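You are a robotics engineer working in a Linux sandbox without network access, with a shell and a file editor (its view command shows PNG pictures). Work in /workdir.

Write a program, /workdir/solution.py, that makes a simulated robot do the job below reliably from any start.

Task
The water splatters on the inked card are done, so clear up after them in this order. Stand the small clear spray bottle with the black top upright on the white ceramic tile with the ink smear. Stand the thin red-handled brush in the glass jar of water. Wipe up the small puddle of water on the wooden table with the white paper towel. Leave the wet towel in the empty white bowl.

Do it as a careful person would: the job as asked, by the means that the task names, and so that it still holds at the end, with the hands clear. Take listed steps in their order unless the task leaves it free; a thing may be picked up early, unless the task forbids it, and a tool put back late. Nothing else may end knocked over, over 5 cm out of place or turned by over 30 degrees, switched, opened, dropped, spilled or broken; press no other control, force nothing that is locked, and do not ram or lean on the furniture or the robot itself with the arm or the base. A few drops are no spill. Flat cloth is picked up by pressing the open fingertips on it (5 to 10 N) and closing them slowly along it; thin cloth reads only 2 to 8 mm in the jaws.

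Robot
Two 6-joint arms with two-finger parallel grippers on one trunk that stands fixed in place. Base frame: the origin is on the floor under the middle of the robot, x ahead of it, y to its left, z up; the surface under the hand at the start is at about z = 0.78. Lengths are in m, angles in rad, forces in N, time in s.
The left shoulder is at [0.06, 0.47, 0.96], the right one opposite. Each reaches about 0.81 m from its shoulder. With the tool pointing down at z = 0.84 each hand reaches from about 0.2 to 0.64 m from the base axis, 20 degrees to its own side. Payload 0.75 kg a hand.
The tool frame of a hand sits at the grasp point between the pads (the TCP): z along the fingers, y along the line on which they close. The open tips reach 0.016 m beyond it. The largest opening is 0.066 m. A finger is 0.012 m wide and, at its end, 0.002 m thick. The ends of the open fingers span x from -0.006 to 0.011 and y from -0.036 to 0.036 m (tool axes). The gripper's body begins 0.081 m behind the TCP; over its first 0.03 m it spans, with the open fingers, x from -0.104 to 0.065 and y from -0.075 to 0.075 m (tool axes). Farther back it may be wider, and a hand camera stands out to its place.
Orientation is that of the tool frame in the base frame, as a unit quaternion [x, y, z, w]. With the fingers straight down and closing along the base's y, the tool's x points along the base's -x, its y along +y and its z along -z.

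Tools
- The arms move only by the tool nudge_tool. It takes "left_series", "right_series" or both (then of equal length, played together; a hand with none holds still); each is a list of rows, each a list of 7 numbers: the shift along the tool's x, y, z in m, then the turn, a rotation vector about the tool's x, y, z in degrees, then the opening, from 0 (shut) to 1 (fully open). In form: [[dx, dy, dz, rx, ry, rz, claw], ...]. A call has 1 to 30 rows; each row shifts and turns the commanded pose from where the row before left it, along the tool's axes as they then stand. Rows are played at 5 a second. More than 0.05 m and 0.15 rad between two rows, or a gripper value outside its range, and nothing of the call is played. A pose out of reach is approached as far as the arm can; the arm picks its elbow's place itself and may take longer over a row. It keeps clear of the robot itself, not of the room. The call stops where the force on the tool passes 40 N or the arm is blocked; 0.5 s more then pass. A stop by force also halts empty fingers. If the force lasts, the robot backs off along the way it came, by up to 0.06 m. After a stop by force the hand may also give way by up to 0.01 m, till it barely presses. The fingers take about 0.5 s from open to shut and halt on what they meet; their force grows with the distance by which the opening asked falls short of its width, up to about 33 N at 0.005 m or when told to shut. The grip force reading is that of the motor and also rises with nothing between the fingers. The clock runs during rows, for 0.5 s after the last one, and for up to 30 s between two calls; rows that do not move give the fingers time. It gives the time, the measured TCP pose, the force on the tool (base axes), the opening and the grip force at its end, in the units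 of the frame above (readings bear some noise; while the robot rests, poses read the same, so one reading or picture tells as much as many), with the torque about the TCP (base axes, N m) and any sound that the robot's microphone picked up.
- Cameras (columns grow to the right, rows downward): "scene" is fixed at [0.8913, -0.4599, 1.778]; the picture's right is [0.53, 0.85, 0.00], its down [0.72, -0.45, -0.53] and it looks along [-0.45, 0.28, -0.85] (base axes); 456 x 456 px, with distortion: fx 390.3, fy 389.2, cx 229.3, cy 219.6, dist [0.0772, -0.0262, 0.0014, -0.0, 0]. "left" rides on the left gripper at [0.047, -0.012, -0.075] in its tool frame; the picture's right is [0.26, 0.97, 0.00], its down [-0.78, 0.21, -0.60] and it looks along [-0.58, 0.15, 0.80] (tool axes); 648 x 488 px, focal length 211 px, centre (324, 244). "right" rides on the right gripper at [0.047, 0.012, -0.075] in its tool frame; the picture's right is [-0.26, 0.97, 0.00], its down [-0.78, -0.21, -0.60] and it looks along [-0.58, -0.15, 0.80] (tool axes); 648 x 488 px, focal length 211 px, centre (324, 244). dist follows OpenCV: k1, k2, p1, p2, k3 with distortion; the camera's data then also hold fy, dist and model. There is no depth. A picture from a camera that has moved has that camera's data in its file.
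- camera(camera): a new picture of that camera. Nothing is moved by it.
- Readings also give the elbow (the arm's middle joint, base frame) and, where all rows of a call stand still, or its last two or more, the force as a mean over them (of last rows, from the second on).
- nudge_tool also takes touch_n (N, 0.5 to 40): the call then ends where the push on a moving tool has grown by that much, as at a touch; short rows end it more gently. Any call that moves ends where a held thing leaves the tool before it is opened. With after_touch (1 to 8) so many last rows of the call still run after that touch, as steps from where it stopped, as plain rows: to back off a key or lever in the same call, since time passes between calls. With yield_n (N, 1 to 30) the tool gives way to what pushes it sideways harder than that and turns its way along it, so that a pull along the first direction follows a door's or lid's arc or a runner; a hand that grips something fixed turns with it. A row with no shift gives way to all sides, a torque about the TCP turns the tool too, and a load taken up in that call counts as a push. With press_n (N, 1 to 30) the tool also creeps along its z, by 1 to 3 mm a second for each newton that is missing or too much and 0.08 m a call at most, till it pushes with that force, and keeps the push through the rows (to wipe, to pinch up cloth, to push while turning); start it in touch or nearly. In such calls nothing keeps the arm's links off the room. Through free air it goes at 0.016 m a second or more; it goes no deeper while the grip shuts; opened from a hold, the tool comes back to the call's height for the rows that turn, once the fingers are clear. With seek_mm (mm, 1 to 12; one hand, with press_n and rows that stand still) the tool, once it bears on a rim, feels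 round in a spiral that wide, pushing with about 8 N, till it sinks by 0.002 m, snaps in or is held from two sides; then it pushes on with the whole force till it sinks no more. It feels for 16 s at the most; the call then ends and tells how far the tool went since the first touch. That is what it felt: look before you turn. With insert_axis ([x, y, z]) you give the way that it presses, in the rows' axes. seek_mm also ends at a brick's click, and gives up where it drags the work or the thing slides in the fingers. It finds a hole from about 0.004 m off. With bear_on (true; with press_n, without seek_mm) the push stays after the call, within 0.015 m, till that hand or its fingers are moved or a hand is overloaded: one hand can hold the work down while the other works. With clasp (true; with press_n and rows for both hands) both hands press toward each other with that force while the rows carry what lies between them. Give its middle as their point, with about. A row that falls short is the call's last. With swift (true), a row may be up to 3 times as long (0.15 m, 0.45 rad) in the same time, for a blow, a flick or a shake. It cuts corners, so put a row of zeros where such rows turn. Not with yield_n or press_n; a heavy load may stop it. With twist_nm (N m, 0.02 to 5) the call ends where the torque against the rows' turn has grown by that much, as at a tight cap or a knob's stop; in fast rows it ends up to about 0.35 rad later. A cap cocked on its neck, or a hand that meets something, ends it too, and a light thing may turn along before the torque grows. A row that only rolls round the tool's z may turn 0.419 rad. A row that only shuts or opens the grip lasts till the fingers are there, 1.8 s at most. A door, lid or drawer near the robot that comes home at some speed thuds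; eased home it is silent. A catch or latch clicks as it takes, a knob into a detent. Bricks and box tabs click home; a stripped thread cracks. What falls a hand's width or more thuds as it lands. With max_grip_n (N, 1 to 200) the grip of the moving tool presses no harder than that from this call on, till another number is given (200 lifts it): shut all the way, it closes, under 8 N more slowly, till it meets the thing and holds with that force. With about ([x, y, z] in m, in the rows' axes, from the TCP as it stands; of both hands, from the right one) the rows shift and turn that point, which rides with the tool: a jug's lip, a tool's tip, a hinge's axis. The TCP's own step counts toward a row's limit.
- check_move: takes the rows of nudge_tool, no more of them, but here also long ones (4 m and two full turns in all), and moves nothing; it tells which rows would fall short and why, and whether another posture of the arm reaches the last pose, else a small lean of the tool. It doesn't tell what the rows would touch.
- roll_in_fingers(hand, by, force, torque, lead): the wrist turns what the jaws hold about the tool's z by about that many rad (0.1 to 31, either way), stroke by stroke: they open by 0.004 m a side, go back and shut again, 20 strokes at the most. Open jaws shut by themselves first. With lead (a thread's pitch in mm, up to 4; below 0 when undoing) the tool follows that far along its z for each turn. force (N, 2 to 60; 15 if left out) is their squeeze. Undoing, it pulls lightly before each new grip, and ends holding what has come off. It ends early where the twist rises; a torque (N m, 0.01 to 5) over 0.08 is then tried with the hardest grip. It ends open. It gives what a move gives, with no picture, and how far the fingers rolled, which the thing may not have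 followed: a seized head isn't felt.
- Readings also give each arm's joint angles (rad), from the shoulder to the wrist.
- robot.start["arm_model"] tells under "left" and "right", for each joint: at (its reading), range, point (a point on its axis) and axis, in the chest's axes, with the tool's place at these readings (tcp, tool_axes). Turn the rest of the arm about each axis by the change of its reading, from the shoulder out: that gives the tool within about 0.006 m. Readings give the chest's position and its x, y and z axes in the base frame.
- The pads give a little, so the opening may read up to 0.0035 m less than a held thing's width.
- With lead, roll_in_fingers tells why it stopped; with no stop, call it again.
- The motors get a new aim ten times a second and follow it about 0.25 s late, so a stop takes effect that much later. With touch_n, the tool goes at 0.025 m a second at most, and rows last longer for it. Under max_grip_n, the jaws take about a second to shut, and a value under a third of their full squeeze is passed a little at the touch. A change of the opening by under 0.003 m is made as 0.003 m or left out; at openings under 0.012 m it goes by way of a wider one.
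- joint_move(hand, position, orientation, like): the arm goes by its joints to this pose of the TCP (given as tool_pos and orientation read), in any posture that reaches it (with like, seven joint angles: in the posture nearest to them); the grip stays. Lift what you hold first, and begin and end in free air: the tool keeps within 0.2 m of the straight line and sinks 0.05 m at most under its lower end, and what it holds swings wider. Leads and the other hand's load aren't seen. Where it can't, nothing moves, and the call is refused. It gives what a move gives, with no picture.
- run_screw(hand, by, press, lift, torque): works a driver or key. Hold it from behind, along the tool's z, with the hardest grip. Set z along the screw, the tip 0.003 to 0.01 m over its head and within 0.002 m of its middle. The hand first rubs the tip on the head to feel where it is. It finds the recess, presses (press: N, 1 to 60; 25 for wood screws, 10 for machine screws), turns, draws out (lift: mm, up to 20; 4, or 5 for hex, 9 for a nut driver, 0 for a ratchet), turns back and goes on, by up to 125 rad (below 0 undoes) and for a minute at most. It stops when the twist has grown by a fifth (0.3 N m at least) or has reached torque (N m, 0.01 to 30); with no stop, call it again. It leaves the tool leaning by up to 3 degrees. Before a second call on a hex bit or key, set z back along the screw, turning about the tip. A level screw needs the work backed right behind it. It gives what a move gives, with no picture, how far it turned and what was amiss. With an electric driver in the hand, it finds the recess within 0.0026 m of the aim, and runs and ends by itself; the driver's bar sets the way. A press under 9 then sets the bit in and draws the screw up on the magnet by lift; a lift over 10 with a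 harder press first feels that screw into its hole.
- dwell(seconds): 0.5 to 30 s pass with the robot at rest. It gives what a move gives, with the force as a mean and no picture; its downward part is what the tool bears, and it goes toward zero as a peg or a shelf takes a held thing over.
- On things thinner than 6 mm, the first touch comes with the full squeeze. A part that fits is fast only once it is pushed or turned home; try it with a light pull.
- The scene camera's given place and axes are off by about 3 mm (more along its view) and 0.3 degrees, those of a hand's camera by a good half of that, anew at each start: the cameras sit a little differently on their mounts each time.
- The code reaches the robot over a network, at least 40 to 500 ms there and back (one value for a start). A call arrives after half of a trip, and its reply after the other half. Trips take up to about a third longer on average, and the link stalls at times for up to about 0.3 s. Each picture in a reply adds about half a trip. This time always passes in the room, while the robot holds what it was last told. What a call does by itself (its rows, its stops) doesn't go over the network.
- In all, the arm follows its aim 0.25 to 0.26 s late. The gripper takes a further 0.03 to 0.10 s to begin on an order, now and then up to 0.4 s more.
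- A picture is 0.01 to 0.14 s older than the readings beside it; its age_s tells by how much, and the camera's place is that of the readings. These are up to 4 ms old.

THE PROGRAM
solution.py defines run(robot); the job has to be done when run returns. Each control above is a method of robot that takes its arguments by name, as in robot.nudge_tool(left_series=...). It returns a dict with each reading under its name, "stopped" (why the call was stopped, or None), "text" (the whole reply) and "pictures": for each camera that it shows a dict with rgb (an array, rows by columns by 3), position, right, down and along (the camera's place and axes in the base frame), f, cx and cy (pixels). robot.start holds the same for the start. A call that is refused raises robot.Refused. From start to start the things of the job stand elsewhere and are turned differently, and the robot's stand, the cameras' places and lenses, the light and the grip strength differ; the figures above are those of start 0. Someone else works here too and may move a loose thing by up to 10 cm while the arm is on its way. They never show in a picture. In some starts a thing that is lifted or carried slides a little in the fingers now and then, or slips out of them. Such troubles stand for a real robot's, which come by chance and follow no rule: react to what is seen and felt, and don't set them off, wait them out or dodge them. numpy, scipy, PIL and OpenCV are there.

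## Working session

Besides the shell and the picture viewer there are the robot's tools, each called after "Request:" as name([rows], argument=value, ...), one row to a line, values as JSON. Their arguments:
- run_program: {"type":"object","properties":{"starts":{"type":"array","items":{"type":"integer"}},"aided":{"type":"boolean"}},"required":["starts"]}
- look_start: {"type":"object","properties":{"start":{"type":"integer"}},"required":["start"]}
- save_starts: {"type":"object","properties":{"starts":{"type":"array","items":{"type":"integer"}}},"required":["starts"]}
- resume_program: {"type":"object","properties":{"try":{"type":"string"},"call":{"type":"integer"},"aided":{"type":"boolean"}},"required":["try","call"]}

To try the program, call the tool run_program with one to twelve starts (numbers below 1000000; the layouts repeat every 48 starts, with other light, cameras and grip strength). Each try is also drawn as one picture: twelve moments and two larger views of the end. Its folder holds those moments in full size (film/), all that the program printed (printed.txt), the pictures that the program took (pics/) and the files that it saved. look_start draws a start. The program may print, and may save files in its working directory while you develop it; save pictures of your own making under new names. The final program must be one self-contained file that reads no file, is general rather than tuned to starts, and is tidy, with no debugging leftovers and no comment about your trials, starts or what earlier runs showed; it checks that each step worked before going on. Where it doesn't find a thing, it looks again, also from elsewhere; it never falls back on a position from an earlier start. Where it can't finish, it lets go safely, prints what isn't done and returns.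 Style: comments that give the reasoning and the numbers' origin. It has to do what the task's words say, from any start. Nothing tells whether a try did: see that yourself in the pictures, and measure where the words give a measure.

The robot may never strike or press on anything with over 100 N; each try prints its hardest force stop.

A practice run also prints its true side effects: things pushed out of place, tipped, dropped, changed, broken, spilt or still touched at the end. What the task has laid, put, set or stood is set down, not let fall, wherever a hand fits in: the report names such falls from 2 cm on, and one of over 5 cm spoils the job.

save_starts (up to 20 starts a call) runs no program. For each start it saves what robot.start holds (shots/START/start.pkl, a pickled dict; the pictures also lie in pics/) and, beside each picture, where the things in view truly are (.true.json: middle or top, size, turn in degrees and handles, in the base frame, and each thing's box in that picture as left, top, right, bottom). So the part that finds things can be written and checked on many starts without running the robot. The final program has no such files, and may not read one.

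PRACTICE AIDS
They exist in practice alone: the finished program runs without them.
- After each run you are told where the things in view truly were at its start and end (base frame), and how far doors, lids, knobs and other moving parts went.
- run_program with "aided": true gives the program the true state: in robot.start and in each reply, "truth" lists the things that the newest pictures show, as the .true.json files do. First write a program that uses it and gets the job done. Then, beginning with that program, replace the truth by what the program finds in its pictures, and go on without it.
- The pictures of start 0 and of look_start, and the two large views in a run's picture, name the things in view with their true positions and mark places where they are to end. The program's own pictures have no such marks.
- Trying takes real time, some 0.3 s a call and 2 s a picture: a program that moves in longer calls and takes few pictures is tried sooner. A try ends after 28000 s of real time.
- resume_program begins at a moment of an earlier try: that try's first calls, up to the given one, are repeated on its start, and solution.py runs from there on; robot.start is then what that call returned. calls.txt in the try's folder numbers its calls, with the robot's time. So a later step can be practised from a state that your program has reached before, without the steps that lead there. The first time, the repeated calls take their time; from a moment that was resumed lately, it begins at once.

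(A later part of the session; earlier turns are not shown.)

```bash
cd /workdir/dev; sed -n 381,770p p4_job.py; cat tr.sh ends.py
```

```text
            poses = [(tcp, axes), (tcp + rise * axes @ held.axis, axes), (tcp - 0.06 * axes[:, 2], axes)]
            cost = 0.5 * swing ** 2 + ((tilt - tilts[0]) / (10 * DEG)) ** 2 + self.crowding(poses, opening, ignore)
            options.append(Option(cost, arm, poses, (heading, tilt)))
        return cheapest(options, "stand it there")

    def close_in(self, arm, name, rod, held, axes, standoffs, shifts, hinge):
        """Near a grasp by stages, finding the rod anew at each; returns the grasp's pose.

        The camera rides on the hand, so this also cancels what is left of the arm's faults.
        """
        retreat = arm.pose()
        offset = heading_of(axes[:, 1]) - heading_of(rod.axis)
        for index, standoff in enumerate(standoffs):
            if index:
                arm.settle(rod.foot - axes @ held.foot + standoff, axes, 0.008)
            pivot = rod.foot + 0.1 * rod.axis  # in the part that shows best
            found = refind_rod([arm.look()], MODELS[name], rod, shifts, hinge, pivot)
            # Once the fingers are near, following the rod far sideways would push it.
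            aside = (found.foot + 0.1 * found.axis - pivot) @ axes[:, 1]
            if found.score < GRASP_SCORES[name] or (index and abs(aside) > 0.012):
                arm.move(*retreat, step=0.012)
                raise Trouble(f"the {name} is no longer where it was")
            rod = found
            if hinge.any():
                axes = turn(UP * (offset + heading_of(rod.axis) - heading_of(axes[:, 1]))) @ axes
        return rod.foot - axes @ held.foot, axes

    def reach_for_lying(self, name, rod, goal, grips, leans, opening, depth):
        """Bring open fingers astride a lying rod; returns the arm, the rod in tool axes and the grasp's pose.

        grips are distances from the foot and leans are toward the foot, the first of each being liked best: the more
        the fingers point to the foot, the more they point down when the rod stands. The tips end depth under its axis.
        """
        options = []
        sideways = np.array([0, 8, -8, 16, -16, 24, -24]) * DEG  # to dodge a neighbour
        for arm, grip, lean, tilt in itertools.product(self.arms, grips, leans, sideways):
            axes = turn(rod.axis * tilt) @ attitude(heading_of(rod.axis), np.arcsin(rod.axis[2]) - lean)
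            tcp = rod.foot + (grip - TIP_BACK[0]) * rod.axis - depth * UP - axes @ TIP_BACK
            tcp -= axes[:, 2] * np.tan(abs(tilt)) * (opening / 2 + 0.004)  # the lower finger lands first
            poses = [(tcp - back * axes[:, 2] + rise * UP, axes)
                     for back, rise in ((0, 0), (0.04, 0), (0.08, 0), (0.08, 0.05))]
            cost = (((grip - grips[0]) / 0.015) ** 2 + ((lean - leans[0]) / (10 * DEG)) ** 2 + (tilt / (8 * DEG)) ** 2
                    + 20 * (arm is not self.nearest_arm(goal)) + self.crowding(poses, opening, name))
            options.append(Option(cost, arm, poses[::2]))
        _, arm, [(tcp, axes), (start, _)], _ = cheapest(options, "grasp the " + name)
        held = Rod(axes.T @ (rod.foot - tcp), axes.T @ rod.axis, 1)
        self.travel(arm, start, axes, opening / FULL_OPENING)
        tcp, axes = self.close_in(arm, name, rod, held, axes, [start - tcp, UP * 0.03, UP * 0.006],
                                  np.eye(2, 3) * 0.02, UP * 6 * DEG)
        return arm, held, tcp, axes

    # The bottle

    def on_tile(self, arm):
        """The tile's middle, or up to 1 cm short of it at the end of the arm's reach."""
        centre = at(self.last_seen["tile"], TABLE + TILE_HEIGHT)
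        return centre - toward(arm.bearing(centre)) * np.clip(apart(centre, arm.shoulder) - 0.74, 0, 0.01)

    def tile_stance(self, arm, held):
        return self.best_stance(arm, held, self.on_tile(arm), [0], 0.03, FULL_OPENING, "bottle")

    def pick_standing_bottle(self, bottle):
        """Take it from the side, with the fingers aslant, so that the hand keeps off both the button and the table."""
        options = []
        for arm, lean in itertools.product(self.arms, np.arange(30, 76, 7.5) * DEG):
            upright = attitude(0, lean).T @ UP
            held = Rod(-0.072 * upright + [0.002, 0, 0.002], upright, 1)  # under the collar, over the centre of mass
            try:
                poses = self.tile_stance(arm, held).poses  # the same lean has to serve at the tile
            except Trouble:
                continue
            later = arm.strain(*poses[0]) + self.crowding(poses, FULL_OPENING, "bottle")
            for swing in np.arange(-120, 121, 12) * DEG:
                axes = attitude(arm.bearing(bottle.foot) + swing, lean)
                poses = [(bottle.foot - axes @ held.foot - back * axes[:, 2], axes) for back in (0, 0.05, 0.1)]
                cost = (later + 0.5 * swing ** 2 + ((lean - 45 * DEG) / (15 * DEG)) ** 2
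                        + self.crowding(poses, FULL_OPENING, "bottle"))
                options.append(Option(cost, arm, poses[::2], held))
        _, arm, [_, (start, axes)], held = cheapest(options, "grasp the bottle")
        self.travel(arm, start, axes)
        tcp, axes = self.close_in(arm, "bottle", bottle, held, axes, [-back * axes[:, 2] for back in (0.1, 0.04, 0)],
                                  np.diag([0.02, 0.02, 0.003]), np.zeros(3))
        if np.linalg.norm(tcp - arm.pose()[0]) > 0.003:
            arm.settle(tcp, axes, 0.004)
        arm.jaws(0.0, 4, max_grip_n=25)  # ample for 60 ml of water, and it spares the thin wall
        self.lift(arm, "bottle", held, 0.04)

    def pick_lying_bottle(self, bottle):
        """Take up a fallen bottle. If that grip cannot stand it on the tile, lay it down turned for a better one."""
        leans = np.array([32, 25, 38, 5, -10, -25]) * DEG
        arm, held, tcp, axes = self.reach_for_lying("bottle", bottle, "tile", [0.068], leans, FULL_OPENING, 0.0095)
        arm.move(tcp, axes, 0.005)
        arm.jaws(0.0, 4, max_grip_n=25)
        self.lift(arm, "bottle", held, 0.12)  # room for its foot to swing down
        placer = self.nearest_arm("tile")
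        if arm is placer and held.axis[2] < -0.2:
            return
        spot, options = at(self.bottle_home, tcp[2]), []
        for swing in np.array([90, -90, 110, -110, 130, -130, 150, -150]) * DEG:  # its top toward the placer
            poses = [(spot, turn(UP * (placer.bearing(spot) + swing - heading_of(axes @ held.axis))) @ axes)]
            options.append(Option(self.crowding(poses, FULL_OPENING, "bottle") + 3 * np.cos(swing), arm, poses))
        self.load = self.load._replace(origin=cheapest(options, "turn the bottle round").poses[0])
        self.put_back()

    def carry_bottle(self, arm, tcp, axes, short):
        """Carry it low and upright to so far short of a pose, round what is in the way rather than over it."""
        def between(first, last, part):
            return first + part * (last - first), turn(swing * part) @ here_axes

        self.park(self.other(arm))
        here, here_axes = arm.pose()
        swing = turn_of(axes @ here_axes.T)
        body = self.load.rod.foot + np.outer([0, 0.04, 0.08], self.load.rod.axis)
        options = []
        for aside, rise in [(0, 0), (0.05, 0), (-0.05, 0), (0.1, 0), (-0.1, 0), (0, 0.05), (0, 0.1)]:
            last = tcp + rise * UP
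            first = at(here, max(here[2], last[2])) + aside * unit(np.cross(UP, tcp - here))  # height is gained first
            poses = [((here + first) / 2, here_axes)] + [between(first, last, part) for part in np.linspace(0, 1, 11)]
            gap = self.clearance(np.vstack([p + body @ a.T for p, a in poses]), "bottle") - BOTTLE_RADIUS
            cost = (20 * abs(aside) + 50 * rise + self.crowding(poses, 2 * BOTTLE_RADIUS, "bottle")
                    + (max(0.025 - gap, 0) / 0.005) ** 2)
            stop = between(first, last, np.interp(short, [0, apart(first, last)], [1, 0]))
            options.append(Option(cost, arm, [(first, here_axes), stop, (tcp, axes)]))
        for point, point_axes in cheapest(options, "carry the bottle").poses[:2 if short else 3]:
            if np.linalg.norm(point - arm.pose()[0]) > 0.01:
                arm.move(point, point_axes, 0.018)

    def bottle_step(self):
        if not self.load:
            bottle = self.seek("bottle", goal="tile")
            if bottle.axis[2] < 0.5:
                self.pick_lying_bottle(bottle)
                return False
            if apart(bottle.foot, self.last_seen["tile"]) < TILE_HALF - BOTTLE_RADIUS - CELL:  # all its foot is on it
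                return True
            self.pick_standing_bottle(bottle)
        # A foot that has slid down would shove the tile along. So look for a slide before setting out, and again
        # where the foot begins to overhang the tile.
        for short in (TILE_HALF + 0.01, 0):
            self.check_seat(self.load.arm.look(), may_swivel=False)
            _, arm, [_, over, _], (heading, _) = self.tile_stance(self.load.arm, self.load.rod)
            self.carry_bottle(arm, *over, short)
        self.post_watcher(self.last_seen["tile"])
        # Taken standing, it hangs plumb under the pads and can only slide; taken lying, its weight may swivel it too.
        taken_lying = (self.load.origin[1] @ self.load.rod.axis)[2] < 0.9
        for rise in (0.018, 0.004):  # the last millimetres are left to touch
            views = self.all_eyes()
            self.check_goal("tile", views)
            self.check_seat(views[0], may_swivel=taken_lying)
            tcp, axes = self.stance(self.load.rod, self.on_tile(arm), heading, 0)
            arm.move(tcp + UP * rise, axes, 0.004)
        arm.touch_down(2)
        self.let_go()
        return False

    # The brush

    def pick_brush(self, brush):
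        """Take it so far up the handle that the fingers stay over the jar's rim, with the fingertips on the table."""
        grips, leans = [0.112, 0.124, 0.136], np.array([25, 18, 10, 3, -5, 32]) * DEG
        propped = brush.axis[2] > 0.1
        if propped:  # against the jar's outside: grip it in the air, clear of the point that rests on the rim
            rest = JAR_HEIGHT / brush.axis[2]
            grips = [rest + 0.025 if rest < 0.14 else rest - 0.045]
        arm, held, tcp, axes = self.reach_for_lying("brush", brush, "jar", grips, leans, 0.025, 0.004)
        if propped:
            arm.settle(tcp + 0.008 * axes[:, 2], axes, 0.005)  # deeper, as no table tells the height
            arm.jaws(0.0, 3, max_grip_n=200)
        else:
            arm.jaws(0.21, 2)  # 3 mm beside the 8 mm handle, so that the tips have little way to scrape
            arm.touch_down(3)
            arm.jaws(0.0, 1, press=3, max_grip_n=200)
        # The jaws centre it along y; in x and z it lies off by as much as the hand missed its pose.
        held = held._replace(foot=held.foot + (tcp - arm.pose()[0]) @ axes * [1, 0, 1])
        # Jaws tilted by over 12 degrees reach less than 2 mm past the handle's middle, and within 5 cm of the table's
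        # edge a slip would end on the floor. Neither is a grasp to carry it high with.
        risky = abs(axes[2, 1]) > np.sin(12 * DEG) or self.last_seen["brush"][0] < TABLE_EDGE + 0.05
        if risky and not propped and not self.drawn_clear:
            self.lift(arm, "brush", held, 0.008)
            self.draw_brush_clear()
        else:
            self.lift(arm, "brush", held, 0.06)

    def draw_brush_clear(self):
        """Move it just over the table to bare wood with room for a square grasp, half its length from the edge."""
        arm, brush = self.load.arm, self.held_rod()
        (tcp, axes), square = arm.pose(), attitude(heading_of(brush.axis), -25 * DEG)
        body = brush.foot + np.outer(np.linspace(0, 0.172, 9), brush.axis)
        options = []
        for shift in np.array(box(*[np.linspace(-0.1, 0.1, 11)] * 2, [0])):
            way = np.outer([0.25, 0.5, 0.75, 1], shift)
            rows, columns, _ = ((body + shift - GRID[0, 0]) / CELL).T
            covered = 1 - ndimage.map_coordinates(self.wood, [rows, columns], order=0).mean()
            drawbacks = [np.linalg.norm(shift) / 0.08, covered / 0.2,
                         (TABLE_EDGE + 0.086 - body[4, 0] - shift[0]) / 0.015,
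                         (0.02 - self.clearance(np.vstack(body + way[:, None]))) / 0.005]
            cost = ((np.maximum(drawbacks, 0) ** 2).sum() + self.crowding([(tcp + step, axes) for step in way], 0.025)
                    + self.crowding([(tcp + shift, square)], 0.025) / 3)  # the next grasp can still dodge a little
            options.append(Option(cost, arm, [(tcp + shift, axes)]))
        arm.move(*cheapest(options, "draw the brush clear").poses[0], step=0.008)
        self.drawn_clear = True
        arm.touch_down(2)
        self.let_go()

    def brush_step(self):
        if not self.load:
            brush = self.seek("brush", goal="jar")
            # In the jar it leans outward; against the jar's outside it leans inward.
            if brush.axis[2] > 0.5 and brush.axis @ (self.last_seen["brush"] - self.last_seen["jar"]) > 0:
                return True
            self.pick_brush(brush)
            if not self.load:  # laid down for a better grasp
                return False
        level = TABLE + JAR_FLOOR + 0.003
        # It goes in tilted away from the hand, so that it comes to lean on the rim and not on the fingers.
        _, arm, [_, over, _], (heading, tilt) = self.best_stance(
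            self.load.arm, self.load.rod, at(self.last_seen["jar"], level), np.array([15, 8, 22, 0]) * DEG,
            0.115, 0.025, "jar")
        self.travel(arm, *over)
        self.post_watcher(self.last_seen["jar"])
        for rise in (0.095, 0.04, 0.0):  # the tip just over the mouth, halfway in, and at the floor
            views = self.all_eyes()
            self.check_goal("jar", views[1:])
            view = max(views, key=self.side_sight)
            if self.side_sight(view) > 0.2:  # below this, one pixel of error would pass for 10 degrees
                self.check_seat(view, may_swivel=True)
            tcp, axes = self.stance(self.load.rod, at(self.last_seen["jar"], level), heading, tilt)
            arm.move(tcp + rise * axes @ self.load.rod.axis, axes, 0.008)
        self.let_go()
        return False

    # The towel

    def pinch_options(self, towel, wiper):
        """Pinches near the towel's middle, closing along its length, so that it hangs as short as it can."""
        depth = ndimage.distance_transform_edt(towel.mask) * CELL
        inner = GRID[depth > min(0.02, 0.6 * depth.max())]
        spread, directions = np.linalg.eigh(np.cov(GRID[towel.mask][:, :2].T))
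        for arm, nearer in itertools.product(self.arms, (0, 0.015, 0.03, 0.06)):
            point = inner[np.argmin(apart(inner, towel.centre - nearer * toward(arm.bearing(towel.centre))))]
            # Either hand may bring it to the puddle, but from there on it belongs in the wiper.
            place_cost = (25 if self.soaked else 2) * (arm is not wiper) + (apart(point, towel.centre) / 0.015) ** 2
            for swing, lean in itertools.product(np.arange(-90, 91, 15) * DEG, np.array([0, 12, 22, 32, 42]) * DEG):
                axes = attitude(arm.bearing(point) + swing, lean)
                tcp = point - axes @ TIP_FRONT + UP * 0.002
                askew = (1 - (axes[:2, 1] @ directions[:, 1]) ** 2) * (1 - spread[0] / spread[1])
                cost = (place_cost + (lean / (22 * DEG)) ** 2 + 0.3 * swing ** 2 + 4 * askew
                        + self.crowding([(tcp, axes), (tcp + 0.06 * UP, axes)], FULL_OPENING))
                yield Option(cost, arm, [(tcp, axes)], point)

    def pinch_towel(self, wiper):
        towel = self.seek("towel")
        _, arm, [(tcp, axes)], point = cheapest(self.pinch_options(towel, wiper), "pinch the towel")
        self.travel(arm, tcp + 0.07 * UP, axes)
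        arm.move(tcp + 0.012 * UP, axes, 0.008)
        paper = chart([arm.look()], "grey", 0.004)[shrink(towel.mask, 7) & (apart(GRID, point) < 0.08)]
        if np.sum(paper < 0.5) > 0.3 * np.isfinite(paper).sum():  # more is missing than folds and shadows explain
            raise Trouble("the towel is no longer where it was")
        arm.touch_down(6)  # cloth takes 5 to 10 N and slow jaws
        self.crumpled = True
        arm.jaws(0.0, 10, press=6, max_grip_n=200)
        self.lift(arm, "towel", None, 0.18)  # straight up till its corners hang free, so that it sweeps nothing along

    def take_towel(self):
        """Get the towel into the hand that reaches the bowl, by way of the puddle.

        Laid on the puddle it begins to soak it up, and both hands reach it there. The second pinch, across the first,
        gathers it into a wad that wipes well and fits the bowl.
        """
        wiper = self.nearest_arm("bowl")
        for _ in range(3):
            if not self.load:
                self.pinch_towel(wiper)
            if self.holds(wiper) and self.soaked:
                return
            self.lower_towel([self.last_seen["puddle"]])
            self.let_go()
            self.soaked = True
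        raise Trouble("the towel is out of the wiping hand's reach")

    def lower_towel(self, way):
        """Bring the fingertips to 1 cm over the first point, in an attitude that serves for all points of the way."""
        arm, options = self.load.arm, []
        pinched_lean = np.arccos(-self.load.origin[1][2, 2])  # at this lean the paper lies under the tips
        for lean, swing in itertools.product(np.array([0, 12, 24, 34]) * DEG, np.array([0, 30, -30, 60, -60]) * DEG):
            axes = attitude(arm.bearing(way[0]) + swing, lean)
            poses = [(point - axes @ TIP_FRONT + UP * 0.002, axes) for point in way]
            by_reach = sorted(poses, key=lambda pose: arm.span(*pose))
            cost = ((lean - pinched_lean) / (20 * DEG)) ** 2 + swing ** 2 + self.crowding(poses, 0.005)
            options.append(Option(cost, arm, [poses[0], by_reach[0], by_reach[-1]]))
        tcp, axes = cheapest(options, "wipe").poses[0]
        self.travel(arm, self.above(arm, tcp, axes), axes)
        arm.move(tcp + UP * 0.01, axes, 0.012)

    def look_for_water(self):
        """Update the map of the water. What is hidden stays as it was; wiping may have spread it by a wad's width."""
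        centre = self.last_seen["puddle"]
        wet, judged = find_water(self.past_tall_things(self.overlook(centre))[0], self.wood)
        self.water = np.where(judged, wet, self.water) & (apart(GRID, centre) < (0.13 if self.wiped else 0.07))

    def wipe_step(self):
        self.look_for_water()
        if self.wiped and self.water.sum() * CELL ** 2 < 1e-4:  # 1 cm2 is a drop, or a speck in the grain
            return True
        self.take_towel()
        arm, centre = self.load.arm, self.last_seen["puddle"]
        # Wipe 15 mm beyond the water, but keep 25 mm from flat things and the wad's radius from tall ones.
        room = ~grow(~self.wood, 21)
        for post in self.posts.values():
            room &= apart(GRID, post.centre) > post.radius + 0.055
        patch = GRID[(grow(self.water, 13) & room) | (apart(GRID, centre) < 0.015)]
        way = [centre]
        for heading in (arm.bearing(centre), arm.bearing(centre) + np.pi / 2):  # crosswise, as the wad trails
            strokes = zigzag(patch, heading)
            way += min(strokes, strokes[::-1], key=lambda points: apart(points[0], way[-1]))
        way.append(centre)
        self.lower_towel(way)
        arm.touch_down(3)
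        tcp, axes = arm.pose()
        rows = []
        for begin, end in zip(way, way[1:]):
            count = int(apart(begin, end) / 0.008) + 1  # 4 cm a second gives the paper time to drink
            rows += [np.r_[axes.T @ (end - begin) / count, 0, 0, 0, 0]] * count
        self.wiped = True
        arm.play(rows, press_n=3, insert_axis=(-axes[2]).tolist())
        arm.move(self.above(arm, tcp, axes), axes, 0.015)
        self.check_grip()
        return False

    def bowl_step(self):
        if not self.load:
            towel = self.seek("towel", goal="bowl")
            if apart(towel.centre, self.last_seen["bowl"]) < 0.055:  # over the bowl's floor
                return True
            self.take_towel()
        arm, bowl = self.load.arm, self.last_seen["bowl"]
        axes = attitude(arm.bearing(bowl), 0)
        self.travel(arm, at(bowl, TABLE + 0.19), axes)  # its corners hang just over the rim
        self.post_watcher(bowl)
        for height in (0.1, 0.036):  # at last the tips are 15 mm over the floor, and the wad lies on it
            self.check_goal("bowl", self.all_eyes())
            # The wad hangs from the tips' front edge.
            arm.move(at(self.last_seen["bowl"], TABLE + height) - 0.008 * axes[:, 0], axes, 0.012)
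        self.let_go()
        return False

    # Seeing it through

    def finish(self):
        """Set down what is still held and take both hands clear."""
        if self.load:
            self.put_back()
        for arm in self.arms:
            self.park(arm)
        return True

    def persist(self, step):
        """Repeat a step until it sees its result. Doing and checking take two turns; the rest is for mishaps."""
        troubles = []
        for _ in range(10):
            try:
                if step():
                    return True
            except (Trouble, self.robot.Refused) as trouble:
                print("Trouble:", trouble)
                with contextlib.suppress(Trouble, self.robot.Refused):
                    self.recover()
                    if self.load and str(trouble) in troubles:  # the same again: another grasp may do better
                        self.put_back()
                troubles.append(str(trouble))
        return False


def run(robot):
    job = Job(robot)
    steps = [(job.survey, "find the things"),
             (job.bottle_step, "stand the bottle on the tile"),
             (job.brush_step, "stand the brush in the jar"),
             (job.wipe_step, "wipe up the puddle"),
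             (job.bowl_step, "leave the towel in the bowl"),
             (job.bottle_step, "see that the bottle still stands on the tile"),
             (job.brush_step, "see that the brush still stands in the jar")]
    while steps and job.persist(steps[0][0]):  # the order is part of the job, so no step is skipped
        steps.pop(0)
    if not job.persist(job.finish):
        steps.append((job.finish, "take the hands clear"))
    for _, words in steps:
        print("Not done:", words)
for d in /workdir/runs/$(printf %03d $1)_*; do echo ${d##*start} $(grep -E "Trouble|Not done|Traceback" $d/printed.txt | cut -c1-70 | sort | uniq -c | tr '\n' '|'); done
import sys,glob,cv2,numpy as np
ds=sorted(glob.glob('/workdir/runs/%03d_start*'%int(sys.argv[1])),key=lambda d:int(d.split('start')[1]))
ims=[]
for d in ds:
    fs=sorted(glob.glob(d+'/pics/*scene.png'))
    pair=[cv2.imread(f)[110:410,90:420] for f in (fs[0],fs[-1])]
    im=np.hstack(pair); cv2.putText(im,d.split('start')[1],(4,18),0,0.6,(0,255,255),2); ims.append(im)
while len(ims)%3: ims.append(ims[0]*0)
cv2.imwrite('/workdir/dev/a.png',np.vstack([np.hstack(ims[i:i+3]) for i in range(0,len(ims),3)]))
```

Request:
run_program(starts=[628,634])

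```text
start 628: the program ran to its end; ended at 417 s after 205 calls; force stops 0; side effects: none; picture: runs/029_start628/film.png
truly, at the start (base frame, m): mister bottle middle [0.42, 0.0, 0.831], turned -90.0 degrees; palette tile middle [0.671, -0.101, 0.783], turned 149.0 degrees; round brush middle [0.221, -0.312, 0.784], turned -92.0 degrees; water jar middle [0.476, -0.149, 0.823], turned 116.0 degrees; paper towel middle [0.62, 0.096, 0.784], its own corners [[0.525, 0.174, 0.785], [0.512, 0.037, 0.784], [0.716, 0.018, 0.785], [0.729, 0.155, 0.787]], 100% lying open; water dish middle [0.355, 0.509, 0.803], turned 66.0 degrees; spray button middle [0.42, 0.0, 0.904], slid to -0.0 (shut 0.0, open 0.006); spray top middle [0.42, 0.0, 0.843], turned -90.0 degrees
truly, at the end (base frame, m): mister bottle middle [0.663, -0.097, 0.838], turned -64.0 degrees; palette tile middle [0.671, -0.101, 0.783], turned 149.0 degrees; round brush middle [0.494, -0.145, 0.859], turned -169.0 degrees; water jar middle [0.476, -0.149, 0.823], turned 116.0 degrees; paper towel middle [0.352, 0.506, 0.798], its own corners [[0.32, 0.469, 0.785], [0.39, 0.485, 0.794], [0.403, 0.553, 0.814], [0.312, 0.528, 0.84]], 28% lying open; water dish middle [0.355, 0.509, 0.803], turned 66.0 degrees
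truly, parts that move: spray button slides from 0 (shut) to 6 (open) mm: -0 at the start, -0 to -0 on the way, -0 at the end; heat tool switch slides from 0 (shut) to 12 (open) mm: 0 at the start, 0 to 0 on the way, 0 at the end; embossing press lever turns from -18 (shut) to 0 (open) degrees: -18 at the start, -18 to -18 on the way, -18 at the end
Trouble: the brush is no longer where it was

start 634: the program ran to its end; ended at 380 s after 193 calls; force stops 0; side effects: none; picture: runs/029_start634/film.png
truly, at the start (base frame, m): mister bottle middle [0.42, 0.0, 0.831], turned -90.0 degrees; palette tile middle [0.655, -0.088, 0.783], turned 97.0 degrees; round brush middle [0.215, -0.172, 0.784], turned -91.0 degrees; water jar middle [0.387, -0.106, 0.823], turned -97.0 degrees; paper towel middle [0.62, 0.096, 0.784], its own corners [[0.525, 0.174, 0.785], [0.512, 0.037, 0.784], [0.716, 0.017, 0.785], [0.729, 0.154, 0.787]], 100% lying open; water dish middle [0.361, 0.373, 0.803], turned 28.0 degrees; spray button middle [0.42, 0.0, 0.904], slid to -0.0 (shut 0.0, open 0.006); spray top middle [0.42, 0.0, 0.843], turned -90.0 degrees; card offcut middle [0.566, 0.437, 0.783], its own corners [[0.579, 0.481, 0.783], [0.522, 0.425, 0.783], [0.554, 0.393, 0.783], [0.61, 0.45, 0.783]], 100% lying open
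truly, at the end (base frame, m): mister bottle middle [0.648, -0.085, 0.838], turned -38.0 degrees; palette tile middle [0.655, -0.088, 0.783], turned 97.0 degrees; round brush middle [0.405, -0.11, 0.859], turned 177.0 degrees; water jar middle [0.387, -0.106, 0.823], turned -97.0 degrees; paper towel middle [0.361, 0.374, 0.8], its own corners [[0.302, 0.332, 0.827], [0.404, 0.357, 0.785], [0.402, 0.408, 0.815], [0.319, 0.389, 0.785]], 25% lying open; water dish middle [0.361, 0.373, 0.803], turned 28.0 degrees
truly, parts that move: spray button slides from 0 (shut) to 6 (open) mm: -0 at the start, -0 to -0 on the way, -0 at the end; heat tool switch slides from 0 (shut) to 12 (open) mm: 0 at the start, 0 to 0 on the way, 0 at the end; embossing press lever turns from -18 (shut) to 0 (open) degrees: -18 at the start, -18 to -18 on the way, -18 at the end
```

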